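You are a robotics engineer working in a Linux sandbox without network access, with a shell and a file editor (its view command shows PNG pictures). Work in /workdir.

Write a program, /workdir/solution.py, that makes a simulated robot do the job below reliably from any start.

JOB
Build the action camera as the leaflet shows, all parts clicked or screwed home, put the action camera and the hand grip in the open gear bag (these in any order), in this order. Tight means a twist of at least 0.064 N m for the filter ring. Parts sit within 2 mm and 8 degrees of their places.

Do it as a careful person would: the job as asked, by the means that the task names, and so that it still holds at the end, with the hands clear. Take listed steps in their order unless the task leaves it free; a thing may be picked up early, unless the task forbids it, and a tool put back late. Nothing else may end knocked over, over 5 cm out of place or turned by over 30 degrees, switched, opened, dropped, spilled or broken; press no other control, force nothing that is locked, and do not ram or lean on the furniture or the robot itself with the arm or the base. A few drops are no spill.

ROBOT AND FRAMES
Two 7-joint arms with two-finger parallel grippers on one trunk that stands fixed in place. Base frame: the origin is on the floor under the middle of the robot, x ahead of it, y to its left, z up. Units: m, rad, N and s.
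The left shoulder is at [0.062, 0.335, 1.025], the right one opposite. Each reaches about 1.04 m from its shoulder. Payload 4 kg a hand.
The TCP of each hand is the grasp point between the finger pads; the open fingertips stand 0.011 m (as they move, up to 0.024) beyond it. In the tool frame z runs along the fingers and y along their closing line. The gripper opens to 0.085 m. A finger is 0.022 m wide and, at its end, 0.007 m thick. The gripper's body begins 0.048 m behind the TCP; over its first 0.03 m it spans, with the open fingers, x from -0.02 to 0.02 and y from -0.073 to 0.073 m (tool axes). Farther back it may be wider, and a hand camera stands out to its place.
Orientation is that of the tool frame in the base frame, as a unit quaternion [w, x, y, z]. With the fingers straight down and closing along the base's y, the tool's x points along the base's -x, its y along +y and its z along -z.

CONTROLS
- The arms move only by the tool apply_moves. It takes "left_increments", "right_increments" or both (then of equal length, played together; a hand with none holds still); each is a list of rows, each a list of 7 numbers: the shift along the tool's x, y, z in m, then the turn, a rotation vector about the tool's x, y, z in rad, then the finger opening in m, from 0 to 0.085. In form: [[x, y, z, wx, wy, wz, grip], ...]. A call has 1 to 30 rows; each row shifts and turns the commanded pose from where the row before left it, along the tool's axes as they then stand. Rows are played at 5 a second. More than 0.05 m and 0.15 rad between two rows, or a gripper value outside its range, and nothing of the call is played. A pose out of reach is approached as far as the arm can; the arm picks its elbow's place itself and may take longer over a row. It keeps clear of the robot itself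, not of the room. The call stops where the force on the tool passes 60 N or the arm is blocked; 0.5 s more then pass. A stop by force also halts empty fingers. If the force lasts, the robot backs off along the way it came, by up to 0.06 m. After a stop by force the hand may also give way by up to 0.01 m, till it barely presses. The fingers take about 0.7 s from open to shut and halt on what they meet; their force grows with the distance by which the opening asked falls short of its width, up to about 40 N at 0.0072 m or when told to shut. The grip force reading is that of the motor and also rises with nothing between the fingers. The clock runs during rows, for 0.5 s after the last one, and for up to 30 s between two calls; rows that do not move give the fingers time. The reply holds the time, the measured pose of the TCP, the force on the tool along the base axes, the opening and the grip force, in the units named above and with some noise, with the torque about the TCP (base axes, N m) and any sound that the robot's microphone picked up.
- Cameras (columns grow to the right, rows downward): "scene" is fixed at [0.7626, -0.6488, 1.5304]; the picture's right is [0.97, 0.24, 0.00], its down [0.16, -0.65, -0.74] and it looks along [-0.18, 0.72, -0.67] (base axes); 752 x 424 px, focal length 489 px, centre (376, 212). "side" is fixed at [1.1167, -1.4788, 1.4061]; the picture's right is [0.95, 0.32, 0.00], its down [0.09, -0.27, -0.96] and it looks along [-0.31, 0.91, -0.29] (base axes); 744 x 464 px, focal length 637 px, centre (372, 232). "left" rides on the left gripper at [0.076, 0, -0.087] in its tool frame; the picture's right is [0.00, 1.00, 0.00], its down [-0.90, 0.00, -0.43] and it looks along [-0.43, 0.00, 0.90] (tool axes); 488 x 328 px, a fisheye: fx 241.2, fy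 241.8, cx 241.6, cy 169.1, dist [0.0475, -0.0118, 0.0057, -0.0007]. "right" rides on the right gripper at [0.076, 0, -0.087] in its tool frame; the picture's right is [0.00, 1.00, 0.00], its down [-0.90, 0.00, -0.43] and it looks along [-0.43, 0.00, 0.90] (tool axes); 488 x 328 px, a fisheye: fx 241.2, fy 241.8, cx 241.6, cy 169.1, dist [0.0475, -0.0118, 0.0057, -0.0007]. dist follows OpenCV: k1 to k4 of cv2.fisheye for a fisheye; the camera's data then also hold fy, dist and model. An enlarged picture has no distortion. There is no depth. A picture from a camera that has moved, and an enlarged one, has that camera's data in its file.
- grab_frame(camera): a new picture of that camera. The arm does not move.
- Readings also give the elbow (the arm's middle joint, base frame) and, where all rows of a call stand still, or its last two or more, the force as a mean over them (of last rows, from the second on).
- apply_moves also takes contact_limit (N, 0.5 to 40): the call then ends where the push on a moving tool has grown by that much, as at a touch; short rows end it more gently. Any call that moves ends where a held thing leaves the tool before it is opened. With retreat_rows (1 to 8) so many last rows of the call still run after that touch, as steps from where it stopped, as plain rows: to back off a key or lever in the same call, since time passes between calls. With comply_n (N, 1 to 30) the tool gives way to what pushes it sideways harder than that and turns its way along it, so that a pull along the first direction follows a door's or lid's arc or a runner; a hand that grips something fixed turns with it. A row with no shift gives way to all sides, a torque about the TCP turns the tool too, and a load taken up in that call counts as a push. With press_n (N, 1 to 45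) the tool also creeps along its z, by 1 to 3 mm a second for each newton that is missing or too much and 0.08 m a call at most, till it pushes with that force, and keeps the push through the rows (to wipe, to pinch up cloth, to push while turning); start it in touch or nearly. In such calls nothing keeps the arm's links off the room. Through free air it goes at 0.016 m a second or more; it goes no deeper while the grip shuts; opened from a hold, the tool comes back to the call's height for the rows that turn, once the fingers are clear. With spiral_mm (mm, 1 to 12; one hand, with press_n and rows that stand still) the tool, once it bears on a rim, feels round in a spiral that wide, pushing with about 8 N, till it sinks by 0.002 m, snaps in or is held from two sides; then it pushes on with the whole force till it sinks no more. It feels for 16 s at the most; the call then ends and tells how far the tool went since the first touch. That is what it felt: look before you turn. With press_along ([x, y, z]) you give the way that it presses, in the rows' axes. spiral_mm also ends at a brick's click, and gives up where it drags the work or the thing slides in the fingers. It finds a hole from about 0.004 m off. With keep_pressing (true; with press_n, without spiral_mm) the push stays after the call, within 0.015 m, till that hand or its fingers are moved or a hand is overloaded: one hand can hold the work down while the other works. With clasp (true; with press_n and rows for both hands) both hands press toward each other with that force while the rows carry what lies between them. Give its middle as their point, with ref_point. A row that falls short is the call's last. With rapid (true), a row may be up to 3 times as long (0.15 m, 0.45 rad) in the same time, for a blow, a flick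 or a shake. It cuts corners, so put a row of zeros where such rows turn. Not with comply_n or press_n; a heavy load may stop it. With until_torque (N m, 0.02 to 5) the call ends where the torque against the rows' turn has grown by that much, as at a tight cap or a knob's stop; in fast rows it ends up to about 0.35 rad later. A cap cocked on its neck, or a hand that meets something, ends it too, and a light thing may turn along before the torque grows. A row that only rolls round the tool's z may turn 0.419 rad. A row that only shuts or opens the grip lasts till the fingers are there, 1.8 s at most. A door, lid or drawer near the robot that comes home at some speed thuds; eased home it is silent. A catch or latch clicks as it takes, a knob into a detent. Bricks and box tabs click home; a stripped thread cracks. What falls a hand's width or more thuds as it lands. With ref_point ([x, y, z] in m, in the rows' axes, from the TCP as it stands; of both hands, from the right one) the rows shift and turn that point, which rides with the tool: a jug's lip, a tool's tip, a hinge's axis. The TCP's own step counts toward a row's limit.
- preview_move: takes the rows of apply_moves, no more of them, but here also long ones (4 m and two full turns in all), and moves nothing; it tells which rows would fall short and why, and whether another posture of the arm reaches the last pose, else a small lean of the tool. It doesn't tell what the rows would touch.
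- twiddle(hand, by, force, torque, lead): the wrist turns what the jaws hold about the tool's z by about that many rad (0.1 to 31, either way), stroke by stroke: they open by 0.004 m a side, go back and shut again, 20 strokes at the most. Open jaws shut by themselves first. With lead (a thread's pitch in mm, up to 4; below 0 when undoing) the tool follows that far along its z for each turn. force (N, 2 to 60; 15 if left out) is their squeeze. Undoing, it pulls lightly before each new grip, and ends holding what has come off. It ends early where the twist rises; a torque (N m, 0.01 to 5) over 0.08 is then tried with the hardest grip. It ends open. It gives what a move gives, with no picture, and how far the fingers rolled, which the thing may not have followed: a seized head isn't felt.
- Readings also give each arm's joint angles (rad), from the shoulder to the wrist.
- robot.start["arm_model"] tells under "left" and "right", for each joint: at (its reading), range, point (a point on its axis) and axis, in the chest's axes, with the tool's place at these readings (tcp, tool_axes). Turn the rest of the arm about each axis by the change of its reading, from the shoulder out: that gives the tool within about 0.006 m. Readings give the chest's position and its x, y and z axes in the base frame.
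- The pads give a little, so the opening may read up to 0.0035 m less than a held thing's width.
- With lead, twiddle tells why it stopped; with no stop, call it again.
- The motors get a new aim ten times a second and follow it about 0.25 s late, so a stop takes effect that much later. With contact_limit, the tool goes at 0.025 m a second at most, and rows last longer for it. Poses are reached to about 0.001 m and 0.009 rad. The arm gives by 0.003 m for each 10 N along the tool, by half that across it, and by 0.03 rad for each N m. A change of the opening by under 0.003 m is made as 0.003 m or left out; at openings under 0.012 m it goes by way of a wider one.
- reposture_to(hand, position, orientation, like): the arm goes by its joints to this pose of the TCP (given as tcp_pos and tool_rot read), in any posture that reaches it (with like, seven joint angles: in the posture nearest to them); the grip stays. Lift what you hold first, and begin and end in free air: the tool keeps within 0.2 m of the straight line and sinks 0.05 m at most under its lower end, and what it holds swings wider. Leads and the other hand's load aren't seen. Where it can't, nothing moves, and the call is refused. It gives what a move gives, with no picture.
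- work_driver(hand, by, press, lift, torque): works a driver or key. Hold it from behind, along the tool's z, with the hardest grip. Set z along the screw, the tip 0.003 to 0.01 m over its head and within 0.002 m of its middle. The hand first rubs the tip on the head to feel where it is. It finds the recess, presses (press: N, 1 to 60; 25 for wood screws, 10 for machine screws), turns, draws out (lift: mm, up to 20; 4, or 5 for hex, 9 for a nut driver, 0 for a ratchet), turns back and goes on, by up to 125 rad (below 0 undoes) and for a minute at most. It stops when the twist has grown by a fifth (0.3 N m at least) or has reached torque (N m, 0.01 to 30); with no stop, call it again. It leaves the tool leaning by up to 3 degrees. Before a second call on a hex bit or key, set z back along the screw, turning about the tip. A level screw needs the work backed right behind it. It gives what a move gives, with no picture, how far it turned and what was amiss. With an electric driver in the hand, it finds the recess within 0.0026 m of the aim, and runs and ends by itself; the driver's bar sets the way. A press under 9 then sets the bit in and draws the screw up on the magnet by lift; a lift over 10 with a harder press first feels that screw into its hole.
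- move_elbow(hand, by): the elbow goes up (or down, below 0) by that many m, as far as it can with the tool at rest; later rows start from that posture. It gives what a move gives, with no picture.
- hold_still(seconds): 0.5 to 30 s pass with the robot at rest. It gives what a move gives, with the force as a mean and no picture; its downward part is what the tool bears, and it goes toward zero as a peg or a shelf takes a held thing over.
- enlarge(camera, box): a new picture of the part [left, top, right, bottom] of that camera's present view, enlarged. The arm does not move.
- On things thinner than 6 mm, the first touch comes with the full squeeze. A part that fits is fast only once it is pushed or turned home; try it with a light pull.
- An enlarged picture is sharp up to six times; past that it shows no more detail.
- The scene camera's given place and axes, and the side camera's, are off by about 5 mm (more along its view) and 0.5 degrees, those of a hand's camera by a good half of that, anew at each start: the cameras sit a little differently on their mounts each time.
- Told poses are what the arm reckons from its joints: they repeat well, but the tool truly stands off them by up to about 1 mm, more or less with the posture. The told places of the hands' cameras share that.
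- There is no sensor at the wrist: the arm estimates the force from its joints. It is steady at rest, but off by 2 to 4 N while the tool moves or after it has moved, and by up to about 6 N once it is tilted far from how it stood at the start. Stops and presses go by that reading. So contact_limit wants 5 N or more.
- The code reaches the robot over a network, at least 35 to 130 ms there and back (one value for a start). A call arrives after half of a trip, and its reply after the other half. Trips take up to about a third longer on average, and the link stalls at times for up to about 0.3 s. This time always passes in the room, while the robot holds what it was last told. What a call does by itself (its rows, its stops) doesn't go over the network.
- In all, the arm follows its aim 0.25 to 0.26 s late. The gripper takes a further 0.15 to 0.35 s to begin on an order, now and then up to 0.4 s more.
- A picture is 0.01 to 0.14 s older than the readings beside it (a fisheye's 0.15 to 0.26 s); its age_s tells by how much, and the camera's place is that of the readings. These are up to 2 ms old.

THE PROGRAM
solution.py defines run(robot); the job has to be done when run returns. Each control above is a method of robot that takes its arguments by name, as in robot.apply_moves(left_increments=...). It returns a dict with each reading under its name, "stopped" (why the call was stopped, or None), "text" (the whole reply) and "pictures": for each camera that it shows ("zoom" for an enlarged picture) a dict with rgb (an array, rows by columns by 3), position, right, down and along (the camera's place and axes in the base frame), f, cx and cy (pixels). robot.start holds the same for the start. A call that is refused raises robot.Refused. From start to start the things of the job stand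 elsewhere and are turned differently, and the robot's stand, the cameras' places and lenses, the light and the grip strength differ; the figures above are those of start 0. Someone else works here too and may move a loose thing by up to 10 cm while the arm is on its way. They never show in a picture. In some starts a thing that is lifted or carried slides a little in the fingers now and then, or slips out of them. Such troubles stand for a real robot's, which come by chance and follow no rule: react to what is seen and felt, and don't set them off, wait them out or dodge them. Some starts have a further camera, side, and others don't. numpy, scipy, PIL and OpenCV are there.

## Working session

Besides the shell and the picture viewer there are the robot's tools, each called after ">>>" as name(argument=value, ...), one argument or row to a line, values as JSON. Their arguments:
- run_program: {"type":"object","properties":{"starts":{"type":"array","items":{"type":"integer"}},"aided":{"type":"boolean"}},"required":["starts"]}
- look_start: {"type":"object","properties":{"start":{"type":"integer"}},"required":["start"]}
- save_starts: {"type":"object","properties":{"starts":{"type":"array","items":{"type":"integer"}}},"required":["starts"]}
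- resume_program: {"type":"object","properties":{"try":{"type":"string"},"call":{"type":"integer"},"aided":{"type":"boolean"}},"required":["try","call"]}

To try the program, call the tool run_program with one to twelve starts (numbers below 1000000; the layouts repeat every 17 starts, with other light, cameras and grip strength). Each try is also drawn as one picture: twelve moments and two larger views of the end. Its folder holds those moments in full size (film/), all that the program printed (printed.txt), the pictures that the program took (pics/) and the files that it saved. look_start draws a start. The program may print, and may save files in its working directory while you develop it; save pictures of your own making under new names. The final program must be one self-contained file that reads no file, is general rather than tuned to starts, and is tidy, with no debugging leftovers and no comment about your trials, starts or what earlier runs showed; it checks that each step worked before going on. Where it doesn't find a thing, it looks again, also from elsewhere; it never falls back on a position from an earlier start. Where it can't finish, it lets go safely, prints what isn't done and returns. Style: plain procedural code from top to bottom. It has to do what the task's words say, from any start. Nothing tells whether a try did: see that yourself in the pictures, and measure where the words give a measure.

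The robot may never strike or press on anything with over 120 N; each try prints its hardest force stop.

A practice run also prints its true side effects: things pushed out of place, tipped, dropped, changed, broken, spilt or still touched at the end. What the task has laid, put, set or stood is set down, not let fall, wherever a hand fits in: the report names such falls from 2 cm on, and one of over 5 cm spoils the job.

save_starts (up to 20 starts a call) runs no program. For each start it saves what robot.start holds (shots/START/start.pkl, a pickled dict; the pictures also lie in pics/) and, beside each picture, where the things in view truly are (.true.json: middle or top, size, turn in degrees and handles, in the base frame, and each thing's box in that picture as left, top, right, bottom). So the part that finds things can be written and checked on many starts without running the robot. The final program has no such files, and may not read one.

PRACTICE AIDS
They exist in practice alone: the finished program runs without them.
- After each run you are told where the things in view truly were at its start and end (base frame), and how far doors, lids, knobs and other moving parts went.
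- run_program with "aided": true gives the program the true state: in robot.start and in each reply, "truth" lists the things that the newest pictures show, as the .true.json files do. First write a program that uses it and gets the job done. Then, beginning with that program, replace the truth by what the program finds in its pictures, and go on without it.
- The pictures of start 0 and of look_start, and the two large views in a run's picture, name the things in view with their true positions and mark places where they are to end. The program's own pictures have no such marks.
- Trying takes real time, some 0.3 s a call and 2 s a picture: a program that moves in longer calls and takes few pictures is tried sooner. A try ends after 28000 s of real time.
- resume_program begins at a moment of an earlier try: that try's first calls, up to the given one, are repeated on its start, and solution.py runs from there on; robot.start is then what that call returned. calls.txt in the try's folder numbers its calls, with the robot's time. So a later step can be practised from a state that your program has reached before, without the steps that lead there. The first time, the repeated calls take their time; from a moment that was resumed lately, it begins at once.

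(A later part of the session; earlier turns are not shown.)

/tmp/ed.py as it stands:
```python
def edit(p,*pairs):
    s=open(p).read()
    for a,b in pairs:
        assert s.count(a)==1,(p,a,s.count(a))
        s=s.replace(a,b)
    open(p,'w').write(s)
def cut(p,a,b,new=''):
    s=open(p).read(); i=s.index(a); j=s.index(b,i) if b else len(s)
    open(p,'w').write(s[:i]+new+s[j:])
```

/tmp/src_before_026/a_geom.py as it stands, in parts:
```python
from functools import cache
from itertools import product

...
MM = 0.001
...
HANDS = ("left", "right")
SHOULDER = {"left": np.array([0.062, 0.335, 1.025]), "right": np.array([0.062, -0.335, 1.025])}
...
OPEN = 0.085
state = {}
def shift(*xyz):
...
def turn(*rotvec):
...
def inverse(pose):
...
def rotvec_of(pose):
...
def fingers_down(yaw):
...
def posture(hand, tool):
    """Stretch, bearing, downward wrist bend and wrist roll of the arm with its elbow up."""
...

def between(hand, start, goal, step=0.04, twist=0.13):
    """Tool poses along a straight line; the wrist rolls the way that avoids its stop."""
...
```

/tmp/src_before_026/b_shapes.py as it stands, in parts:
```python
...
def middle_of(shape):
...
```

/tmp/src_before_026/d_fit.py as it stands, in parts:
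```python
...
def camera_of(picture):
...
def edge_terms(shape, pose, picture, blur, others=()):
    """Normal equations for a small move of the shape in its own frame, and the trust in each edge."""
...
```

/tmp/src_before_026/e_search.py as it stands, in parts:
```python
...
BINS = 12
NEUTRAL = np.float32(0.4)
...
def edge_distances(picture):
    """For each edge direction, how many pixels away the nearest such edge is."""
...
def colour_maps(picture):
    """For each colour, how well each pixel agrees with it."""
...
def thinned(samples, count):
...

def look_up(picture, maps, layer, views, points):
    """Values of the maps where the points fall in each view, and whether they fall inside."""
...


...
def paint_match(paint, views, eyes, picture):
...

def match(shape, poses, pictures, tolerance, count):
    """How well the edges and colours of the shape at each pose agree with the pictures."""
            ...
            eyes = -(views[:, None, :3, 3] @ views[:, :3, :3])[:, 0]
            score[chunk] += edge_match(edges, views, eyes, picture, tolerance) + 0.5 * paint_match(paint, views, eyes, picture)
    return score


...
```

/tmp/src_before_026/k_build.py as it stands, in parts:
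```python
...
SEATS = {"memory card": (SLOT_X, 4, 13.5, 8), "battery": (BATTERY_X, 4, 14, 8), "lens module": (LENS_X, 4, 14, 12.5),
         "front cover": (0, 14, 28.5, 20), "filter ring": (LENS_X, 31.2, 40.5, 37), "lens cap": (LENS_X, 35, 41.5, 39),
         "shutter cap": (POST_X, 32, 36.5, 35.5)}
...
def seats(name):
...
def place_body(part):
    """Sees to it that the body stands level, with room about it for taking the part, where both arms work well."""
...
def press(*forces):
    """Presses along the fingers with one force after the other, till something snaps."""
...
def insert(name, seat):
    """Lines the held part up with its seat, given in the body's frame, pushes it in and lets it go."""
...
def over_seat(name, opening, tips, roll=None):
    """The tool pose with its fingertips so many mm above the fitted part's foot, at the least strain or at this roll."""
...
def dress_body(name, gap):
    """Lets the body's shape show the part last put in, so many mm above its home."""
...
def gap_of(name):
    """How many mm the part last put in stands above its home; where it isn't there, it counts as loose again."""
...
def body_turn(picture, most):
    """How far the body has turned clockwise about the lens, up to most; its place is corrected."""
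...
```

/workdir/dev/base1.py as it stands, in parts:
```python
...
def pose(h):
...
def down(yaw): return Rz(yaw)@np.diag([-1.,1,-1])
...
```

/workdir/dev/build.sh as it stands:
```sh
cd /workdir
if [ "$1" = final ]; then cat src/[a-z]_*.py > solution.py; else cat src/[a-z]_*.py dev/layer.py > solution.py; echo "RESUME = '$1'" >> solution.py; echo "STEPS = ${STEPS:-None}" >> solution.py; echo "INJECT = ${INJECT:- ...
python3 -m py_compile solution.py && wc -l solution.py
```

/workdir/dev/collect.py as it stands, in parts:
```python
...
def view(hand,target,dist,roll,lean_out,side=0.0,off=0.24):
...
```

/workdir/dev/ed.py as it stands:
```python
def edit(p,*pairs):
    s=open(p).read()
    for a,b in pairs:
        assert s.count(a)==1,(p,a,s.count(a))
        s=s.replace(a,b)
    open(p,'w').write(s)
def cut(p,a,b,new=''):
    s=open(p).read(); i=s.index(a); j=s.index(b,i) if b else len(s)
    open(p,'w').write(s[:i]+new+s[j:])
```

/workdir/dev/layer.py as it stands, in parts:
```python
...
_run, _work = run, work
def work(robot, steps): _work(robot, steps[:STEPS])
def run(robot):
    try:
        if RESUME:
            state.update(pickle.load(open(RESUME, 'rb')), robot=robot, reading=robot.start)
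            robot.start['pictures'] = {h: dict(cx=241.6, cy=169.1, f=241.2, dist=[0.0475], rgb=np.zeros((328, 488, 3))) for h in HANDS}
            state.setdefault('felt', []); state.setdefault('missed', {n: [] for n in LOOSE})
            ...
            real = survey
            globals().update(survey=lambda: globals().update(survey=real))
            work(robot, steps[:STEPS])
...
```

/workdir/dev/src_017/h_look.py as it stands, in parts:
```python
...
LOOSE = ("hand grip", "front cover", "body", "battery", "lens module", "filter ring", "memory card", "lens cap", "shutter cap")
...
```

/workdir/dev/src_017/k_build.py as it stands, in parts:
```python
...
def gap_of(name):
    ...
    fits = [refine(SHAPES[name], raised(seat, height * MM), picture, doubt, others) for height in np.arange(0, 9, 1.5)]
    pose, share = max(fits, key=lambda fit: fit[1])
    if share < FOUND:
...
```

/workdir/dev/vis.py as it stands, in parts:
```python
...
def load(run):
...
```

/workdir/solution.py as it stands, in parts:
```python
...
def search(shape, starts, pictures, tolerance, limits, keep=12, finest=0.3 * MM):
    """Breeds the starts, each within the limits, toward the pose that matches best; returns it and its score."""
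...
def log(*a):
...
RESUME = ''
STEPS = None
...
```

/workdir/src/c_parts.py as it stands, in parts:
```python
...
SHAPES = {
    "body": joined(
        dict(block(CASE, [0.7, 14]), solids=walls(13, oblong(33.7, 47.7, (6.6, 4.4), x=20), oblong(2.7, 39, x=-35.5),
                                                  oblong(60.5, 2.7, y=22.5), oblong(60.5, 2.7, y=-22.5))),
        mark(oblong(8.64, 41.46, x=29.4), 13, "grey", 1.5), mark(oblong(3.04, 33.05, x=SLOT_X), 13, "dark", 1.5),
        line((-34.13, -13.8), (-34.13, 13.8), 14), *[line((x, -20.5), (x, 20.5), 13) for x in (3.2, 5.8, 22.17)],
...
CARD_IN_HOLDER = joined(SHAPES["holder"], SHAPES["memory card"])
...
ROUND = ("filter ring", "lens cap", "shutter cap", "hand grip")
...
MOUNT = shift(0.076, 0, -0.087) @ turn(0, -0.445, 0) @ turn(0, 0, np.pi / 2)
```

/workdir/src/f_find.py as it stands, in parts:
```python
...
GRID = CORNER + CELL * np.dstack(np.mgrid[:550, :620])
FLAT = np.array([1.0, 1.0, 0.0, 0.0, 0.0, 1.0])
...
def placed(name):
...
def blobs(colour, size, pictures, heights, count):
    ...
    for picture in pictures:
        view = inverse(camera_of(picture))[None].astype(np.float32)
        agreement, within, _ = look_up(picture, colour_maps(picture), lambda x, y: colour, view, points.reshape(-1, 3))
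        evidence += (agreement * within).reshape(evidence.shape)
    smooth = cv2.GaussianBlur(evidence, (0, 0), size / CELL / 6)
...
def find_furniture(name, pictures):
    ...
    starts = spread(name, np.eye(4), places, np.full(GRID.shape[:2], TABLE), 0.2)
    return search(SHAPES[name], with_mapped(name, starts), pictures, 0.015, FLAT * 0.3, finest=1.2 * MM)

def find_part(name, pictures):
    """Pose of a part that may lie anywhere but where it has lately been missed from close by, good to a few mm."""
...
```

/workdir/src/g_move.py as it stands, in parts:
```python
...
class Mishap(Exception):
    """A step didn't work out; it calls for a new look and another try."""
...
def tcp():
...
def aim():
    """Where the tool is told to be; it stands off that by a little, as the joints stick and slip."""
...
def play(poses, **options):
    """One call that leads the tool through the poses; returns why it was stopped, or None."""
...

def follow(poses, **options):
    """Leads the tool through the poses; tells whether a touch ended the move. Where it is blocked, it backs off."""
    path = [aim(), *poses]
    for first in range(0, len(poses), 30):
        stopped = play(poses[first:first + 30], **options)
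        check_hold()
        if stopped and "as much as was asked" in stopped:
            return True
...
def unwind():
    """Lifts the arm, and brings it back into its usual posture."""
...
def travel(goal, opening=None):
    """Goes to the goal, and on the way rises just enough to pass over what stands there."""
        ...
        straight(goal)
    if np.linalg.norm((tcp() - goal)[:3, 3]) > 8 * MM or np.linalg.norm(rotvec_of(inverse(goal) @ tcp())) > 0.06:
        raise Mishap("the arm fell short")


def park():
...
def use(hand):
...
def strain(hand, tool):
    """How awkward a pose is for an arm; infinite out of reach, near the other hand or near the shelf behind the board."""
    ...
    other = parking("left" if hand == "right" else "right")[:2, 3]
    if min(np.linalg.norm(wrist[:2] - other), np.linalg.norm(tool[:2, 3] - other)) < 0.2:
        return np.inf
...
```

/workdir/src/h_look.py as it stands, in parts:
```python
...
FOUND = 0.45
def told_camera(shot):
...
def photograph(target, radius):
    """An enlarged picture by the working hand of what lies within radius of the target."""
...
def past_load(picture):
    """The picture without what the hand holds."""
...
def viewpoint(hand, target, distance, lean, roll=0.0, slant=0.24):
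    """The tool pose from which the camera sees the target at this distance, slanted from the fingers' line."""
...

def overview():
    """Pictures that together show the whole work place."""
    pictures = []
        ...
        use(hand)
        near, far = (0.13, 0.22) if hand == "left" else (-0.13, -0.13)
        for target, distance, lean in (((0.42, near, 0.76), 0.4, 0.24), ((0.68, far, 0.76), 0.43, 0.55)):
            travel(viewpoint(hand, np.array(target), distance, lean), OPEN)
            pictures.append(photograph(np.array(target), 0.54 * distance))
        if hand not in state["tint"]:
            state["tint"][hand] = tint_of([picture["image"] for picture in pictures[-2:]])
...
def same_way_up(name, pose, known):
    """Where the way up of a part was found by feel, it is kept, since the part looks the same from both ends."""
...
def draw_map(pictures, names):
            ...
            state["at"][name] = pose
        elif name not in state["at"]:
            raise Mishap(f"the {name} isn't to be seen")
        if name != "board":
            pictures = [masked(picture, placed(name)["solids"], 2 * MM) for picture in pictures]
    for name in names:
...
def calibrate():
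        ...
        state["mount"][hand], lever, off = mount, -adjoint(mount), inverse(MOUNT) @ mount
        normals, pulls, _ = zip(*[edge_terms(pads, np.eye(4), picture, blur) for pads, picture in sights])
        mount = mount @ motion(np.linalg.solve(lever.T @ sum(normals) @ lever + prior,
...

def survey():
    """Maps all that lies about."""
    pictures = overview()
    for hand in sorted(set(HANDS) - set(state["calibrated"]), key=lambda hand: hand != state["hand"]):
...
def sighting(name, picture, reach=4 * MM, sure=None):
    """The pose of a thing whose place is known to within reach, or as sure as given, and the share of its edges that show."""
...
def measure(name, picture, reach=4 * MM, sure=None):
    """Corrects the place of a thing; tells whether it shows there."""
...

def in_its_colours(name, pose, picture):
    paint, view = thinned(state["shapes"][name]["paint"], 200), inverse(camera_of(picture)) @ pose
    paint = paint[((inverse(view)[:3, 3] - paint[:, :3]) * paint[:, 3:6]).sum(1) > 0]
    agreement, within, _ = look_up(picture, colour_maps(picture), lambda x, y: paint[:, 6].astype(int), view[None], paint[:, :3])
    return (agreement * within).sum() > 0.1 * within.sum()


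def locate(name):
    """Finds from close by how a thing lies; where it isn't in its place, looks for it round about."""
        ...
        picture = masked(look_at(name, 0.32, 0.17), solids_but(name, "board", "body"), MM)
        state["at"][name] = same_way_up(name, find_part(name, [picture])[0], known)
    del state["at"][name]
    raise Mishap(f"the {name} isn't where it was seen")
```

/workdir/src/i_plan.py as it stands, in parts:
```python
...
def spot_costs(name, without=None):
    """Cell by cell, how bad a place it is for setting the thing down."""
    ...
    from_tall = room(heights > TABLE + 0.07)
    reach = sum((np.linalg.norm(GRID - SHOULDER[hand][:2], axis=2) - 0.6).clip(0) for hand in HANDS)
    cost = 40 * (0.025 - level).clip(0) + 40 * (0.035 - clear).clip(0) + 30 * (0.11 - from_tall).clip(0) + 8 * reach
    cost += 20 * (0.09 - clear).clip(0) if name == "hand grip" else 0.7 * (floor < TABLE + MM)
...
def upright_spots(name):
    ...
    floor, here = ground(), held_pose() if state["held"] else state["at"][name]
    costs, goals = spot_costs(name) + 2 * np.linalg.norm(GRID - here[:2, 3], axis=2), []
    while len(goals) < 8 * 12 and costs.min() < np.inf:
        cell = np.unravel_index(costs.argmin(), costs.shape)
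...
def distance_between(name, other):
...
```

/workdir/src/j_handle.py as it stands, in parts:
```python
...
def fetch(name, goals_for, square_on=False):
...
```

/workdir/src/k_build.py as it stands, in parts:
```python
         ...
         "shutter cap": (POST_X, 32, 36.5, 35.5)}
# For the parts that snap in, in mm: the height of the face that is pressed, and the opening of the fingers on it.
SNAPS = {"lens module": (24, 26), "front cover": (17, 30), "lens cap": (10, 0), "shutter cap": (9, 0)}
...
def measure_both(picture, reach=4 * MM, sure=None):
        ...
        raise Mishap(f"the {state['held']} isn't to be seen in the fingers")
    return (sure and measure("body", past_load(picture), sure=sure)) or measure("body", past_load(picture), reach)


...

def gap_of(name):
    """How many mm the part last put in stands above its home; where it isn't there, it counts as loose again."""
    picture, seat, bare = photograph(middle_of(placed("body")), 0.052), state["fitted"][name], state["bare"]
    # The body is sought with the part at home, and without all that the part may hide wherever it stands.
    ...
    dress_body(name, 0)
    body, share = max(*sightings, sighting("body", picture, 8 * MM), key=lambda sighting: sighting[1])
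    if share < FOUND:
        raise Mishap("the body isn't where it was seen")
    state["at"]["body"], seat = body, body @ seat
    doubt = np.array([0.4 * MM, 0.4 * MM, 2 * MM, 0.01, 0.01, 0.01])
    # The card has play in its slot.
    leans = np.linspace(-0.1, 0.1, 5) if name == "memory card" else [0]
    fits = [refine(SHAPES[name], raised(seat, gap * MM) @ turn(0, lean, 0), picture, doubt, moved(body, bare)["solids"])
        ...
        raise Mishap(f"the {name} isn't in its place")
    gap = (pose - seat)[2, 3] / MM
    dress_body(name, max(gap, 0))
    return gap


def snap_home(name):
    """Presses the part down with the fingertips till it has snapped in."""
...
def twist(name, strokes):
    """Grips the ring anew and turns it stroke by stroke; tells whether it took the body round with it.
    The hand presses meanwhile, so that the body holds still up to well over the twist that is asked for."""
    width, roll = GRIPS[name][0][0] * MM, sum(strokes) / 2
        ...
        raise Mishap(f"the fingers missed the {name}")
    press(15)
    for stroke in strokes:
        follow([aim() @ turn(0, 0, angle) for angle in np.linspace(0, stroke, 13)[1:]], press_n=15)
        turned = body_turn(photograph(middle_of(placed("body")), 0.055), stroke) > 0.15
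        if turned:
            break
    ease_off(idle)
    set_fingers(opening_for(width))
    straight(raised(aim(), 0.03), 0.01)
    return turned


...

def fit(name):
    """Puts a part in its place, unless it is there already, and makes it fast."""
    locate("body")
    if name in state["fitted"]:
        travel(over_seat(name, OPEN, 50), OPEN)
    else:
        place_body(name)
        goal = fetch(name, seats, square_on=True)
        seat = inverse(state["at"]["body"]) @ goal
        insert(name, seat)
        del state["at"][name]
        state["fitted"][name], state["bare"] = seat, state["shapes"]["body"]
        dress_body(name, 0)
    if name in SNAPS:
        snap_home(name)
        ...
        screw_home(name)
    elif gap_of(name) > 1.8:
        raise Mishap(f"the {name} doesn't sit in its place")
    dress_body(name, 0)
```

```bash
cd /workdir; cat > /tmp/e2.py <<'E'
exec(open('/workdir/dev/ed.py').read())
edit('src/a_geom.py',('step=0.04, twist=0.13','step=0.04, twist=0.12'))
edit('src/f_find.py',('0.015, FLAT * 0.3, finest=1.2 * MM)','0.015, FLAT * 0.3, 48, 1.2 * MM)'))
edit('src/g_move.py',
('''    for first in range(0, len(poses), 30):
        stopped''','''    for first in range(0, len(poses), 30):
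        if not is_at(path[first]):
            give_up()
        stopped'''),
('''def follow(poses, **options):''','''def is_at(pose):
    return np.linalg.norm((aim() - pose)[:3, 3]) < 8 * MM and np.linalg.norm(rotvec_of(inverse(pose) @ aim())) < 0.06


def give_up():
    """Ends a move that the arm can't make from its present posture."""
    if not state["held"]:
        unwind()
    raise Mishap("the arm fell short")


def follow(poses, **options):'''),
('''    if np.linalg.norm((tcp() - goal)[:3, 3]) > 8 * MM or np.linalg.norm(rotvec_of(inverse(goal) @ tcp())) > 0.06:
        raise Mishap("the arm fell short")
''','''    if not is_at(goal):
        give_up()
'''),
('''    if min(np.linalg.norm(wrist[:2] - other), np.linalg.norm(tool[:2, 3] - other)) < 0.2:''',
 '''    if np.linalg.norm(wrist[:2] - other) < (0.15 if wrist[2] < 1.17 else 0.2) or np.linalg.norm(tool[:2, 3] - other) < 0.12:'''))
edit('src/h_look.py',
('''def in_its_colours(name, pose, picture):
''','''def in_its_colours(name, pose, picture):
    if name == "filter ring" and abs(pose[2, 2]) < 0.9:
        # Its side mirrors what is around.
        return True
'''),
('''    if name not in state["at"]:
        raise Mishap(f"the {name} isn't to be seen")
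    for _ in range(2):''','''    if name not in state["at"]:
        state["missed"][name] = []
        raise Mishap(f"the {name} isn't to be seen")
    for _ in range(2):'''),
('''        state["at"][name] = same_way_up(name, find_part(name, [picture])[0], known)
''','''        pose, score = find_part(name, [picture])
        if score < 0.03:
            break
        state["at"][name] = same_way_up(name, pose, known)
'''))
edit('src/i_plan.py',
('''    reach = sum((np.linalg.norm(GRID - SHOULDER[hand][:2], axis=2) - 0.6).clip(0) for hand in HANDS)
''','''    spans = np.array([np.linalg.norm(GRID - SHOULDER[hand][:2], axis=2) for hand in HANDS])
    reach = ((spans - 0.6).clip(0) + 4 * (0.37 - spans).clip(0)).sum(0)
'''),
('''    costs, goals = spot_costs(name) + 2 * np.linalg.norm(GRID - here[:2, 3], axis=2), []
''','''    away, goals = np.linalg.norm(GRID - here[:2, 3], axis=2), []
    costs = spot_costs(name) + 2 * away
    if name != "body" and not state["held"] and here[2, 2] > 0.999:
        costs[away < 0.03] = np.inf
'''))
edit('src/k_build.py',
('''    return (sure and measure("body", past_load(picture), sure=sure)) or measure("body", past_load(picture), reach)
''','''    picture = past_load(picture)
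    if (sure and measure("body", picture, sure=sure)) or measure("body", picture, reach):
        return True
    # From close by, little shows of the body but the parts in it, and those have play.
    return sure and sighting("body", picture, sure=sure)[1] > 0.3
'''),
('''    if share < FOUND:
        del state["fitted"][name]
        state["shapes"]["body"], state["at"][name] = bare, seat
        raise Mishap(f"the {name} isn't in its place")
    gap = (pose - seat)[2, 3] / MM
''','''    gap = (pose - seat)[2, 3] / MM
    if share < FOUND or (name in SLIDING and gap > 1.8):
        del state["fitted"][name]
        state["shapes"]["body"], state["at"][name] = bare, seat
        raise Mishap(f"the {name} isn't in its place")
'''),
('''# For the parts that snap in''','''SLIDING = ("memory card", "battery")
# For the parts that snap in'''),
('''    """Grips the ring anew and turns it stroke by stroke; tells whether it took the body round with it.
    The hand presses meanwhile, so that the body holds still up to well over the twist that is asked for."""''',
'''    """Grips the ring anew and turns it stroke by stroke; tells whether it held against that.
    The hand presses meanwhile, so that only well over the twist asked for the body turns along or the fingers slide down."""'''),
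('''    press(15)
    for stroke in strokes:''','''    press(15)
    height = tcp()[2, 3]
    for stroke in strokes:'''),
('''        turned = body_turn(photograph(middle_of(placed("body")), 0.055), stroke) > 0.15
        if turned:
            break''','''        turned = body_turn(photograph(middle_of(placed("body")), 0.055), stroke)
        resisted = turned > 0.15 or tcp()[2, 3] < height - 4.3 * MM
        if resisted:
            break'''),
('''    return turned
''','''    return resisted
'''),
('''def fit(name):
    """Puts a part in its place, unless it is there already, and makes it fast."""
    locate("body")
    if name in state["fitted"]:
        travel(over_seat(name, OPEN, 50), OPEN)
    else:
        place_body(name)
        goal = fetch(name, seats, square_on=True)
        seat = inverse(state["at"]["body"]) @ goal
        insert(name, seat)
        del state["at"][name]
        state["fitted"][name], state["bare"] = seat, state["shapes"]["body"]
        dress_body(name, 0)
''','''def count_in(name, seat):
    del state["at"][name]
    state["fitted"][name], state["bare"] = seat, state["shapes"]["body"]
    dress_body(name, 0)


def locate_with_body(name):
    """Finds the body, and before it the part where that may hide it; one that has fallen into its place is counted in."""
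    if not {name, "body"} <= set(state["at"]) or distance_between(name, "body") > 0.015:
        return locate("body")
    locate(name)
    locate("body")
    _, home, _, inside_at = SEATS[name]
    for _, seat in seats(name):
        off = inverse(seat) @ state["at"][name]
        sunk = abs(off[2, 3]) < (1.8 if name in SLIDING else inside_at - home) * MM
        if sunk and np.linalg.norm(off[:2, 3]) < 2 * MM and off[2, 2] > 0.99 and (name in ROUND or off[0, 0] > 0.99):
            return count_in(name, inverse(state["at"]["body"]) @ seat)


def fit(name):
    """Puts a part in its place, unless it is there already, and makes it fast."""
    locate_with_body(name)
    if name in state["fitted"]:
        travel(over_seat(name, OPEN, 50), OPEN)
    else:
        place_body(name)
        goal = fetch(name, seats, square_on=True)
        seat = inverse(state["at"]["body"]) @ goal
        insert(name, seat)
        count_in(name, seat)
'''),
('''    elif gap_of(name) > 1.8:
        raise Mishap(f"the {name} doesn't sit in its place")
''','''    else:
        gap_of(name)
'''))
E
python3 /tmp/e2.py; cat > /tmp/r.py <<'E'
import glob
for _f in sorted(glob.glob('/workdir/src/[a-l]_*.py')): exec(compile(open(_f).read(),_f,'exec'))
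state['at']={'board':shift(0.5,0,0.74)@turn(0,0,np.pi/2)}
for z in(0.776,0.816,0.85):
    print(z,[round(r,2) for r in np.arange(0.2,0.8,0.01) if strain('right',shift(0.062+r,-0.335+0.0,z)@fingers_down(np.pi))<np.inf][::100],[round(posture('right',shift(0.062+r,-0.335,z)@fingers_down(np.pi))[2],2) for r in(0.25,0.3,0.35)])
E
python3 /tmp/r.py; ls runs/027_start122/state_* runs/027_start120/state_* runs/027_start126/state_* | sed 's/runs.027_start//' | tr '\n' ' ' | cut -c1-900
```

```text
0.776 [np.float64(0.34)] [np.float64(0.16), np.float64(0.28), np.float64(0.39)]
0.816 [np.float64(0.29)] [np.float64(0.35), np.float64(0.43), np.float64(0.52)]
0.85 [np.float64(0.27)] [np.float64(0.51), np.float64(0.57), np.float64(0.63)]
120/state_121.pkl 120/state_158.pkl 120/state_245.pkl 120/state_297.pkl 120/state_354.pkl 120/state_390.pkl 120/state_40.pkl 120/state_491.pkl 120/state_554.pkl 120/state_567.pkl 120/state_584.pkl 120/state_82.pkl 122/state_123.pkl 122/state_157.pkl 122/state_185.pkl 122/state_195.pkl 122/state_204.pkl 122/state_214.pkl 122/state_223.pkl 122/state_232.pkl 122/state_241.pkl 122/state_250.pkl 122/state_38.pkl 122/state_63.pkl 122/state_96.pkl 126/state_1020.pkl 126/state_1130.pkl 126/state_124.pkl 126/state_1241.pkl 126/state_1352.pkl 126/state_1468.pkl 126/state_159.pkl 126/state_188.pkl 126/state_243.pkl 126/state_270.pkl 126/state_323.pkl 126/state_40.pkl 126/state_462.pkl 126/state_570.pkl 126/state_685.pkl 126/state_795.pkl 126/state_905.pkl 126/state_92.pkl 
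```

```bash
cd /workdir; sed -i 's/4 \* (0.37 - spans)/4 * (0.38 - spans)/' src/i_plan.py; cat > /tmp/e3.py <<'E'
exec(open('/workdir/dev/ed.py').read())
edit('dev/layer.py',
("state.update(pickle.load(open(RESUME, 'rb')), robot=robot, reading=robot.start)",
 "saved = [pickle.load(open(p, 'rb')) for p in RESUME.split()]\n            state.update(min(saved, key=lambda s: sum(np.linalg.norm(s['aim'][h][:3, 3] - robot.start[h + '_tcp_pos']) for h in HANDS)), robot=robot, reading=robot.start)"))
E
python3 /tmp/e3.py; cd dev; sh par.sh plan1.py > /dev/null; cat /tmp/a.txt /tmp/b.txt | grep -c FAIL; cat /tmp/a.txt /tmp/b.txt | awk '{print $1, gsub(/\|/,"|")+1}' | tr '\n' ';'; cd ..; grep "^7 " /tmp/a.txt; R=/workdir/runs; STEPS=1 sh dev/build.sh "$R/027_start122/state_157.pkl $R/027_start126/state_270.pkl $R/027_start120/state_491.pkl"; grep -h "^\[\(157\|270\|491\)\].*> fit" $R/027_start12[026]/log.txt; python3 - <<'E'
import pickle
for p in('122/state_157','126/state_270','120/state_491'):
    s=pickle.load(open(f'/workdir/runs/027_start{p}.pkl','rb')); print(p,s['hand'],s['aim']['left'][:3,3].round(4),s['aim']['right'][:3,3].round(4))
E
```

```text
0
0 12;1 11;2 9;3 9;4 10;5 10;6 11;7 10;8 12;9 10;10 11;11 14;12 10;13 10;14 11;15 10;16 10;7 card:r b0.0 e0.0>e0.0 | batt:l b0.0 e0.4>e1.2 | modu:r b0.0 e0.0>e0.1 | cove:r b0.0 e0.2>e1.3 | ring:l b0.0 e0.0>e1.2 | cap:l b0.0 e0.2>e1.2 | cap:l b0.0 e0.0>e1.2 | body:l b0.0 e0.0>(0.71,0.18,0.741) e0.7 | grip:l b0.8 e0.6>(0.42,-0.03,0.749) e0.9 | grip:l b0.0 e0.1>(0.71,0.24,0.741) e1.2 11s
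1963 solution.py
[491] 1016s > fit filter ring
[157] 350s > fit lens module
[270] 517s > fit filter ring
122/state_157 left [0.532  0.2476 1.0559] [ 0.33   -0.4008  1.1001]
126/state_270 right [0.3295 0.4    1.1003] [ 0.5372 -0.1778  1.0555]
120/state_491 right [0.3297 0.3999 1.1004] [ 0.5372 -0.177   1.0556]
```

```bash
cd /workdir; cat > /tmp/e3.py <<'E'
exec(open('/workdir/dev/ed.py').read())
cut('dev/layer.py',"saved = [pickle","            robot.start['pictures']",
"""def when(p):
                n = p.split('state_')[1][:-4]
                return next(float(l.split()[1][:-1]) for l in open(p.split('state_')[0] + 'log.txt') if l.startswith(f'[{n}]'))
            state.update(pickle.load(open(min(RESUME.split(), key=lambda p: abs(when(p) - robot.start['time'])), 'rb')), robot=robot, reading=robot.start)
""")
E
python3 /tmp/e3.py; R=/workdir/runs; STEPS=1 sh dev/build.sh "$R/027_start122/state_157.pkl $R/027_start126/state_270.pkl $R/027_start120/state_491.pkl"
```

```text
1965 solution.py
```

>>> resume_program(
  try="027_start122",
  call=157,
  aided=true,
)

```text
start 122: the program ran to its end; ended at 564 s after 92 calls; force stops 0; side effects: none; picture: runs/028_start122/film.png
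truly, at the start (base frame, m): action camera middle [0.651, -0.074, 0.756], turned -71.0 degrees; memory card middle [0.58, 0.053, 0.761], turned -46.0 degrees; camera battery middle [0.465, 0.065, 0.761], turned 126.0 degrees; lens module middle [0.584, -0.001, 0.767], turned 13.0 degrees; front cover middle [0.732, -0.127, 0.76], turned 19.0 degrees; filter ring middle [0.663, -0.167, 0.754], turned -46.0 degrees; lens cap middle [0.727, -0.233, 0.754], turned -46.0 degrees; shutter cap middle [0.568, -0.093, 0.753], turned 102.0 degrees; open gear bag middle [0.69, 0.315, 0.794]; hand grip middle [0.423, 0.126, 0.789], turned 1.0 degrees; small work board middle [0.639, -0.071, 0.749], turned -46.0 degrees
truly, at the end (base frame, m): action camera middle [0.655, -0.071, 0.756], turned -71.0 degrees; memory card middle [0.664, -0.098, 0.765], turned -71.0 degrees; camera battery middle [0.66, -0.084, 0.765], turned 109.0 degrees; lens module middle [0.65, -0.056, 0.771], turned 110.0 degrees; front cover middle [0.733, -0.127, 0.76], turned 19.0 degrees; filter ring middle [0.663, -0.167, 0.754], turned -46.0 degrees; lens cap middle [0.727, -0.233, 0.754], turned -46.0 degrees; shutter cap middle [0.568, -0.093, 0.753], turned 102.0 degrees; open gear bag middle [0.69, 0.315, 0.794]; hand grip middle [0.423, 0.126, 0.789], turned 1.0 degrees; cabin door lever middle [0.644, 0.66, 1.021], turned to -0.0 degrees (shut 0.0, open 40.0)
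truly, parts that move: cabin door lever turns from 0 (shut) to 40 (open) degrees: -0 at the start, -0 to -0 on the way, -0 at the end
done
calls 92 pics 25 time 564.1 cpu 37 rss 242
```

>>> resume_program(
  try="027_start126",
  call=270,
  aided=true,
)

```text
start 126: the program ran to its end; ended at 716 s after 106 calls; force stops 0; side effects: none; picture: runs/029_start126/film.png
truly, at the start (base frame, m): action camera middle [0.359, 0.015, 0.756], turned 168.0 degrees; memory card middle [0.445, 0.08, 0.761], turned -90.0 degrees; camera battery middle [0.566, 0.174, 0.752], turned -45.0 degrees; lens module middle [0.493, -0.201, 0.767], turned -177.0 degrees; front cover middle [0.435, -0.175, 0.76], turned -90.0 degrees; filter ring middle [0.337, -0.131, 0.754], turned -7.0 degrees; lens cap middle [0.35, -0.227, 0.754], turned -90.0 degrees; shutter cap middle [0.415, -0.04, 0.753], turned -131.0 degrees; open gear bag middle [0.71, 0.185, 0.794]; hand grip middle [0.423, 0.259, 0.757], turned 1.0 degrees; small work board middle [0.4, -0.05, 0.749], turned -90.0 degrees; camera leaflet middle [0.669, -0.114, 0.873], turned -90.0 degrees
truly, at the end (base frame, m): action camera middle [0.409, 0.028, 0.756], turned 40.0 degrees; memory card middle [0.43, 0.047, 0.765], turned -140.0 degrees; camera battery middle [0.419, 0.037, 0.765], turned -140.0 degrees; lens module middle [0.397, 0.018, 0.771], turned 39.0 degrees; front cover middle [0.409, 0.028, 0.774], turned 40.0 degrees; filter ring middle [0.397, 0.018, 0.785], turned -73.0 degrees; lens cap middle [0.35, -0.227, 0.754], turned -90.0 degrees; shutter cap middle [0.415, -0.04, 0.753], turned -131.0 degrees; open gear bag middle [0.71, 0.185, 0.794]; hand grip middle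 [0.423, 0.259, 0.757], turned 1.0 degrees
truly, parts that move: cabin door lever turns from 0 (shut) to 40 (open) degrees: -0 at the start, -0 to -0 on the way, -0 at the end
done
calls 106 pics 23 time 716.4 cpu 17 rss 202
```

>>> resume_program(
  try="027_start120",
  call=491,
  aided=true,
)

```text
start 120: the program ran to its end; ended at 1370 s after 184 calls; force stops 0; side effects: none; picture: runs/030_start120/film.png
truly, at the start (base frame, m): action camera middle [0.52, -0.122, 0.756], turned -7.0 degrees; memory card middle [0.506, 0.053, 0.761], turned -45.0 degrees; camera battery middle [0.387, 0.132, 0.747], turned -30.0 degrees; lens module middle [0.62, 0.025, 0.764], turned -106.0 degrees; front cover middle [0.663, -0.13, 0.76], turned 106.0 degrees; filter ring middle [0.59, -0.166, 0.754], turned -45.0 degrees; lens cap middle [0.655, -0.231, 0.754], turned -45.0 degrees; shutter cap middle [0.707, -0.18, 0.753], turned 34.0 degrees; open gear bag middle [0.619, 0.315, 0.794]; hand grip middle [0.498, 0.207, 0.789], turned -66.0 degrees; small work board middle [0.566, -0.071, 0.749], turned -45.0 degrees
truly, at the end (base frame, m): action camera middle [0.523, -0.074, 0.756], turned -73.0 degrees; memory card middle [0.532, -0.101, 0.765], turned -73.0 degrees; camera battery middle [0.527, -0.087, 0.765], turned -73.0 degrees; lens module middle [0.519, -0.059, 0.771], turned 105.0 degrees; front cover middle [0.523, -0.074, 0.774], turned -74.0 degrees; filter ring middle [0.519, -0.059, 0.785], turned 32.0 degrees; lens cap middle [0.656, -0.231, 0.754], turned -45.0 degrees; shutter cap middle [0.708, -0.179, 0.753], turned 34.0 degrees; open gear bag middle [0.619, 0.315, 0.794]; hand grip middle [0.498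, 0.207, 0.789], turned -66.0 degrees; cabin door lever middle [0.573, 0.66, 1.021], turned to -0.0 degrees (shut 0.0, open 40.0)
truly, parts that move: cabin door lever turns from 0 (shut) to 40 (open) degrees: -0 at the start, -0 to -0 on the way, -0 at the end
done
calls 184 pics 44 time 1369.6 cpu 54 rss 196
```

```bash
cd /workdir; grep -c "TRUTH moved open gear" runs/0{17,18,19,20,24,25,26,27}_*/log.txt | grep -v ":0"; python3 - <<'E'
import glob,re,numpy as np
for d in sorted(sum([glob.glob(f'/workdir/runs/{b}_*') for b in('017','018','019','020','024','025','026','027')],[])):
    L=open(d+'/log.txt').read().split('\n'); dirty=False; ctx=''
    for l in L:
        if 'INJECT' in l or 'MISHAP' in l: break
        if re.search(r's +> ',l): ctx=l.split('>')[1].split('<')[0]
        m=re.search(r'TRUTH moved (.*?) (\[.*?\]) -> (\[.*?\])',l)
        if m:
            a,b=np.array(eval(m.group(2))),np.array(eval(m.group(3)))
            if np.linalg.norm(a-b)>0.025 and abs(a[2]-b[2])<0.003 and not(m.group(1)=='action camera' and 'ring' in ctx): print(d.split('/')[-1],l.split()[0],m.group(1),(b-a).round(3),'during',ctx)
E
sh dev/build.sh final; python3 -m pyflakes solution.py 2>&1 | head; awk 'length>130' solution.py | wc -l; awk 'length>120' solution.py | wc -l; python3 - <<'E'
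import re
s=open('/workdir/solution.py').read()
for n in re.findall(r'^def (\w+)',s,re.M)+re.findall(r'\b([A-Z][A-Z_]{2,})\b(?=[ ,A-Z_]*= )',s):
    if len(re.findall(r'\b'+n+r'\b',s))<2: print('unused',n)
E
```

```text
runs/027_start129/log.txt:1
017_start48 [145] front cover [ 0.045 -0.047  0.   ] during  pick front cover right 0.048 
018_start40 [150] front cover [-0.035  0.05   0.   ] during  pick front cover right 0.074 
018_start42 [45] action camera [0.011 0.055 0.   ] during  pick body right 0.074 
018_start50 [45] action camera [0.062 0.015 0.   ] during  pick body right 0.048 
018_start51 [45] action camera [-0.019  0.059  0.   ] during  pick body right 0.048 
018_start54 [374] lens cap [0.065 0.026 0.   ] during  pick lens cap right 0.035 
018_start54 [376] lens cap [0.024 0.01  0.   ] during  pick lens cap right 0.035 
019_start56 [73] camera battery [-0.059 -0.009  0.   ] during  pick battery right 0.040 
020_start70 [71] camera battery [-0.029 -0.052  0.   ] during  pick battery right 0.040 
020_start70 [73] camera battery [-0.013 -0.025  0.   ] during  pick battery right 0.040 
025_start101 [45] action camera [ 0.06  -0.007  0.   ] during  pick body right 0.048 
027_start126 [45] action camera [0.087 0.016 0.   ] during  pick body right 0.048 
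1842 solution.py
python3.13: No module named pyflakes
8
46
unused run
```

```bash
cd /workdir; cat > /tmp/e4.py <<'E'
exec(open('/workdir/dev/ed.py').read())
edit('src/a_geom.py',('from functools import cache\n','''"""Builds the action camera as the leaflet shows, then puts it and the hand grip in the gear bag.

The hands' cameras fit models of the things to their pictures, which gives a map of the table. Each part is then
looked at from close by, gripped, measured in the fingers, lined up with its seat, pressed or screwed home and checked.
After a mishap the hand is freed, the table is mapped anew and the step is tried again.
"""

from functools import cache
'''))
cut('src/e_search.py','def look_up(','def match(','''def rays_to(points, views):
    """The rays to the points in each view, as their slopes to the right and downward, and the points' depths."""
    x, y, z = (views[:, k, :3] @ points.T + views[:, k, 3:] for k in range(3))
    z = np.maximum(z, np.float32(0.01))
    return x / z, y / z, z


def look_up(picture, maps, layers, x, y):
    """The values of the maps' layers along these rays, and whether the picture shows anything there."""
    height, width = maps.shape[1:]
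    column, row = ((slope * np.float32(picture["f"]) + np.float32(centre + 0.5)).astype(np.int32)
                   for slope, centre in zip((x, y), picture["centre"]))
    within = (column >= 0) & (column < width) & (row >= 0) & (row < height)
    values = maps.take((layers * height + row) * width + column, mode="clip")
    return values, within & picture["free"].take(row * width + column, mode="clip")


def edge_match(edges, views, eyes, picture, tolerance):
    a, b = (eyes @ edges[:, k:k + 3].T > (edges[:, :3] * edges[:, k:k + 3]).sum(1) for k in (6, 9))
    dx, dy, dz = (views[:, k, :3] @ edges[:, 3:6].T for k in range(3))
    x, y, depth = rays_to(edges[:, :3], views)
    direction = np.rint(np.arctan2(x * dz - dx, dy - y * dz) * np.float32(BINS / np.pi)).astype(np.int32) % BINS
    distance, within = look_up(picture, edge_distances(picture), direction, x, y)
    closeness = 1 / (1 + np.minimum(distance / (np.float32(picture["f"] * tolerance) / depth + 0.7), 10) ** 2)
    seen = within & ((a != b) | (a & (edges[:, 12] == 0)))
    return ((closeness - np.float32(0.35)) * seen).sum(1) / (edges[:, 12] == 0).sum()


def paint_agreement(paint, views, eyes, picture):
    """How well each paint sample agrees with the picture in each view, and whether it shows there."""
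    x, y, _ = rays_to(paint[:, :3], views)
    agreement, within = look_up(picture, colour_maps(picture), paint[:, 6].astype(np.int32), x, y)
    return agreement, within & (eyes @ paint[:, 3:6].T > (paint[:, :3] * paint[:, 3:6]).sum(1))


''')
edit('src/e_search.py',('''            score[chunk] += edge_match(edges, views, eyes, picture, tolerance) + 0.5 * paint_match(paint, views, eyes, picture)
''','''            agreement, seen = paint_agreement(paint, views, eyes, picture)
            score[chunk] += 0.5 * ((agreement - NEUTRAL) * seen).mean(1)
            score[chunk] += edge_match(edges, views, eyes, picture, tolerance)
'''))
edit('src/f_find.py',('''        view = inverse(camera_of(picture))[None].astype(np.float32)
        agreement, within, _ = look_up(picture, colour_maps(picture), lambda x, y: colour, view, points.reshape(-1, 3))
''','''        x, y, _ = rays_to(points.reshape(-1, 3), inverse(camera_of(picture))[None].astype(np.float32))
        agreement, within = look_up(picture, colour_maps(picture), colour, x, y)
'''))
cut('src/h_look.py','    paint, view = thinned(','def locate(','''    paint, view = thinned(state["shapes"][name]["paint"], 200), inverse(camera_of(picture)) @ pose
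    agreement, seen = paint_agreement(paint, view[None], inverse(view)[None, :3, 3], picture)
    return (agreement * seen).sum() > 0.1 * seen.sum()


''')
edit('src/h_look.py',
('''def overview():
    """Pictures that together show the whole work place."""''','''def overview(aside):
    """Pictures that together show the whole work place, from viewpoints that are moved outward by aside."""'''),
('''        near, far = (0.13, 0.22) if hand == "left" else (-0.13, -0.13)
        for target, distance, lean in (((0.42, near, 0.76), 0.4, 0.24), ((0.68, far, 0.76), 0.43, 0.55)):
            travel(viewpoint(hand, np.array(target), distance, lean), OPEN)
            pictures.append(photograph(np.array(target), 0.54 * distance))
''','''        side, far = (1, 0.22) if hand == "left" else (-1, 0.13)
        for x, y, distance, lean in ((0.42, 0.13, 0.4, 0.24), (0.68 - abs(aside), far, 0.43, 0.55)):
            target = np.array([x, side * (y + aside), 0.76])
            travel(viewpoint(hand, target, distance, lean, 8 * side * aside), OPEN)
            pictures.append(photograph(target, 0.54 * distance))
'''),
('''def survey():
    """Maps all that lies about."""
    pictures = overview()''','''def survey(aside):
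    """Maps all that lies about."""
    pictures = overview(aside)'''),
('''sighting("body", picture, 8 * MM), key=lambda sighting: sighting[1])''' if False else '''        normals, pulls, _ = zip(*[edge_terms(pads, np.eye(4), picture, blur) for pads, picture in sights])''',
 '''        normals, pulls, _ = zip(*[edge_terms(shape, np.eye(4), sight, blur) for shape, sight in sights])'''))
edit('src/k_build.py',('key=lambda sighting: sighting[1])','key=lambda fit: fit[1])'))
cut('src/l_job.py','def run(robot):',None,'''def work(steps):
    """Takes the steps in their order, and returns those that are left."""
    mishaps, mapped = 0, False
    while steps and mishaps < 10:
        step, name = steps[0]
        try:
            if not mapped:
                recover()
                survey((0, 0, -0.08, 0.06)[mishaps % 4])
            step(name)
            steps, mishaps, mapped = steps[1:], 0, True
        except (Mishap, state["robot"].Refused) as mishap:
            print(f"{name}: {mishap}")
            mishaps, mapped = mishaps + 1, False
    return steps


def withdraw():
    """Lets go of what is held, and takes the hand away."""
    for _ in range(3):
        try:
            recover()
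            return park()
        except (Mishap, state["robot"].Refused) as mishap:
            print(mishap)


def run(robot):
    state.update(robot=robot, reading=robot.start, opening=OPEN, held=None, snapped=False, aim={}, offset={}, tint={},
                 mount={hand: MOUNT for hand in HANDS}, calibrated=[], at={}, missed={name: [] for name in LOOSE},
                 shapes=dict(SHAPES, **{"memory card": CARD_IN_HOLDER}), felt=[], fitted={}, packed=[])
    for hand in reversed(HANDS):
        state["hand"] = hand
        state["aim"][hand] = tcp()
        state["offset"][hand] = (told_camera(robot.start["pictures"][hand]) @ inverse(MOUNT) - tcp())[:3, 3]
    use("right")
    left = work([(fit, name) for name in SEATS] + [(pack, "body"), (pack, "hand grip")])
    withdraw()
    print("not done: " + ", ".join(f"{step.__name__} the {name}" for step, name in left) if left else "done")
''')
edit('dev/layer.py',("def work(robot, steps): _work(robot, steps[:STEPS])","def work(steps): return _work(steps[:STEPS])"),
("survey=lambda: globals()","survey=lambda aside: globals()"),("            work(robot, steps[:STEPS])","            print('left', [n for _, n in work(steps)]); withdraw()"))
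E
python3 /tmp/e4.py; grep -n ".\{121,\}" src/*.py | sed 's/^src\///' | cut -c1-190
```

```text
c_parts.py:29:    "battery": joined(block(oblong(15, 40.6), [(0, 0.8), 0.8, 24], "orange", 1.5), mark(oblong(10.1, 24.1), 24.2, "white", 1.5), overlap=2),
c_parts.py:30:    "lens module": joined(block(oblong(36.1, 41.1), [(0, 0.9), 0.9, 24], "grey"), block(circle(18.8), [24, 34.85, (36, 0.96)]),
c_parts.py:32:    "front cover": joined(block(oblong(74.1, 48.2, (6.8, 4.5)), [0, (17, 0.28)], "teal"), mark(circle(20.9, LENS_X), 17),
c_parts.py:34:    "filter ring": joined(block(circle(28.6), [0, (10, 0.35)], "white", 1.2), mark(circle(21), 9.9, "blue", 1.2), overlap=2),
c_parts.py:43:                            block(oblong(500, 190), [0, 9], "wood", 10), mark(oblong(490, 182), 9, "pale", 10), overlap=15)),
c_parts.py:45:        dict(mark(oblong(422, 304, y=154), 0, "pale", 10), solids=block(oblong(422, 304, y=154), [-4, 0], "pale", 50)["solids"]),
c_parts.py:59:LOOSE = ("hand grip", "front cover", "body", "battery", "lens module", "filter ring", "memory card", "lens cap", "shutter cap")
c_parts.py:69:    pad = block(np.vstack([(-10.97, -37.42), (10.97, -37.42), corner, corner[::-1] * (-1, 1)]), [0, 5.06, 6.61], "dark", 1.0)
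e_search.py:30:            cv2.distanceTransform((~mask | (np.cos(2 * (angle - np.pi * k / BINS)) < 0.8)).astype(np.uint8), cv2.DIST_L2, 3)
e_search.py:40:        features = (np.log(image[..., 0] / image[..., 1]), np.log(image[..., 2] / image[..., 1]), value / np.percentile(value, 85))
f_find.py:34:            heights[window] = np.maximum(heights[window], np.where(enter < leave, TABLE + 1 - enter, 0).reshape(GRID[window].shape[:2]))
f_find.py:61:    return dict(picture, free=picture["free"] & (cv2.resize(covered, (width, height), interpolation=cv2.INTER_NEAREST) == 0))
g_move.py:45:    state["aim"][state["hand"]] = poses[-1] @ motion(np.where(abs(error) > np.repeat([1.5 * MM, 0.015], 3), 1, trust) * error)
g_move.py:170:    """The line, bent and lowered such that a load that slips out falls only a little, beside things and not off the table."""
g_move.py:230:    """How awkward a pose is for an arm; infinite out of reach, near the other hand or near the shelf behind the board."""
g_move.py:237:    if np.linalg.norm(wrist[:2] - other) < (0.15 if wrist[2] < 1.17 else 0.2) or np.linalg.norm(tool[:2, 3] - other) < 0.12:
h_look.py:137:    starts = np.array([shift(MOUNT[:3, :3] @ (x, y, z)) for x, y in square(7.5 * MM, 1.5 * MM) for z in (-5 * MM, 0, 5 * MM)])
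h_look.py:164:    """The pose of a thing whose place is known to within reach, or as sure as given, and the share of its edges that show."""
h_look.py:190:    picture = colourless(dict(picture, tool=np.eye(4), blinds=fingers_shape(round(reading("gripper_width"), 4))["solids"]))
h_look.py:215:    return refine(shape, pose, picture, np.array([2 * MM, 2 * MM, 0.5 * MM, 0.003, 0.003, 0.1]), solids_but(name, "board"))
h_look.py:228:        low, high = floor - points[:, 2].min(), (heights[cells_of(places[:, None] + points[:, :2])] - points[:, 2]).max(1)
i_plan.py:6:# A thing's widths, first the one by which it is fitted; the height of the spot gripped, and how far the fingertips pass it.
i_plan.py:26:            grasp = shift(0, 0, height * MM) @ turn(0, 0, yaw) @ turn(0, pitch, 0) @ fingers_down(0) @ shift(0, 0, past - fingertip(width))
i_plan.py:49:            yield cost + 2 * (k % 2), width, corner @ turn(0, pitch, 0) @ shift(6.1 * MM, 0, fingertip(width) - 4.9 * MM) @ fingers_down(yaw)
i_plan.py:77:    picks = [(cost + 0.2 * (hand != state["hand"]) + effort(hand, state["at"][name] @ grasp, width, maps), hand, width, grasp)
i_plan.py:133:                if -0.85 < grasp[2, 2] < -0.5 and any(effort(hand, goal @ grasp, width, maps) < np.inf for _, goal in goals)]
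j_handle.py:102:    tips = [raised(tip, height - carry(tip, points_of(SHAPES["body"]))[:, 2].min()) for tip in tips for height in (0.008, 0.02)]
j_handle.py:104:    goals = [(cost + 40 * tip[2, 3] + 10 * tip[2, 2], spot @ tip) for cost, spot in upright_spots("body") for tip in tips]
j_handle.py:120:            if name == "memory card" and (abs(carry(inverse(state["at"]["body"]), middle_of(placed(name)))) < (0.034, 0.021, 1)).all():
k_build.py:14:SIDESTEPS = ((0, 0), (0, 0), (0, 0.4), (0, -0.4), (0.5, 0), (-0.5, 0), (0, 0), (0.4, 0.6), (-0.4, -0.6), (-0.4, 0.6), (0.4, -0.6))
k_build.py:37:    return state["at"]["body"] @ raised(seat, height * MM - seat[2, 3]) @ inverse(state["grip"]) @ shift(x * MM, y * MM, 0)
k_build.py:64:        if measure_both(photograph((held_pose()[:3, 3] + middle_of(placed("body"))) / 2, radius_of(name) / 2 + 0.05), 8 * MM):
k_build.py:71:    """Lowers one long wall of the cover beside the parts, draws the body along by it, and so levels the cover over them."""
k_build.py:73:    steps = ((-0.8, 1.6, 31, 0.12), (-0.8, 1.6, 25.5, 0.12), (-0.8, -1, 25.5, 0.12), (-0.8, -2, 25.5, 0), (0, -1.5, 25.5, 0))
k_build.py:74:    tools = [state["at"]["body"] @ shift(x * MM, side * y * MM, z * MM) @ wall @ turn(-side * tilt, 0, 0) @ inverse(state["grip"] @ wall)
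k_build.py:77:    if follow([pose for a, b in zip(tools, tools[1:]) for pose in between(state["hand"], a, b, 2 * MM, 0.025)], contact_limit=8):
k_build.py:117:    """The tool pose with its fingertips so many mm above the fitted part's foot, at the least strain or at this roll."""
k_build.py:190:    The hand presses meanwhile, so that only well over the twist asked for the body turns along or the fingers slide down."""
k_build.py:218:    """Screws the ring down. A short stroke proves it tight: there the fingertips can't have slid down to rub on the cover."""
k_build.py:232:    """Finds the body, and before it the part where that may hide it; one that has fallen into its place is counted in."""
l_job.py:9:    pose, score = search(SHAPES["bag"], starts, [masked(picture, solids_but("bag", *state["packed"]), 2 * MM)], 0.008, FLAT * 0.3, finest=0.6 * MM)
l_job.py:19:        places = [(x, y, z, side * np.pi / 2) for x in (-6, 0, 6) for y in (-6, 0, 6) for z in (0, 6, 12) for side in (1, -1)]
l_job.py:22:    goals = [(0.25 * z + 0.02 * abs(y), bag @ shift(x * MM, y * MM, (z + 1) * MM) @ turn(0, 0, yaw)) for x, y, z, yaw in places]
```

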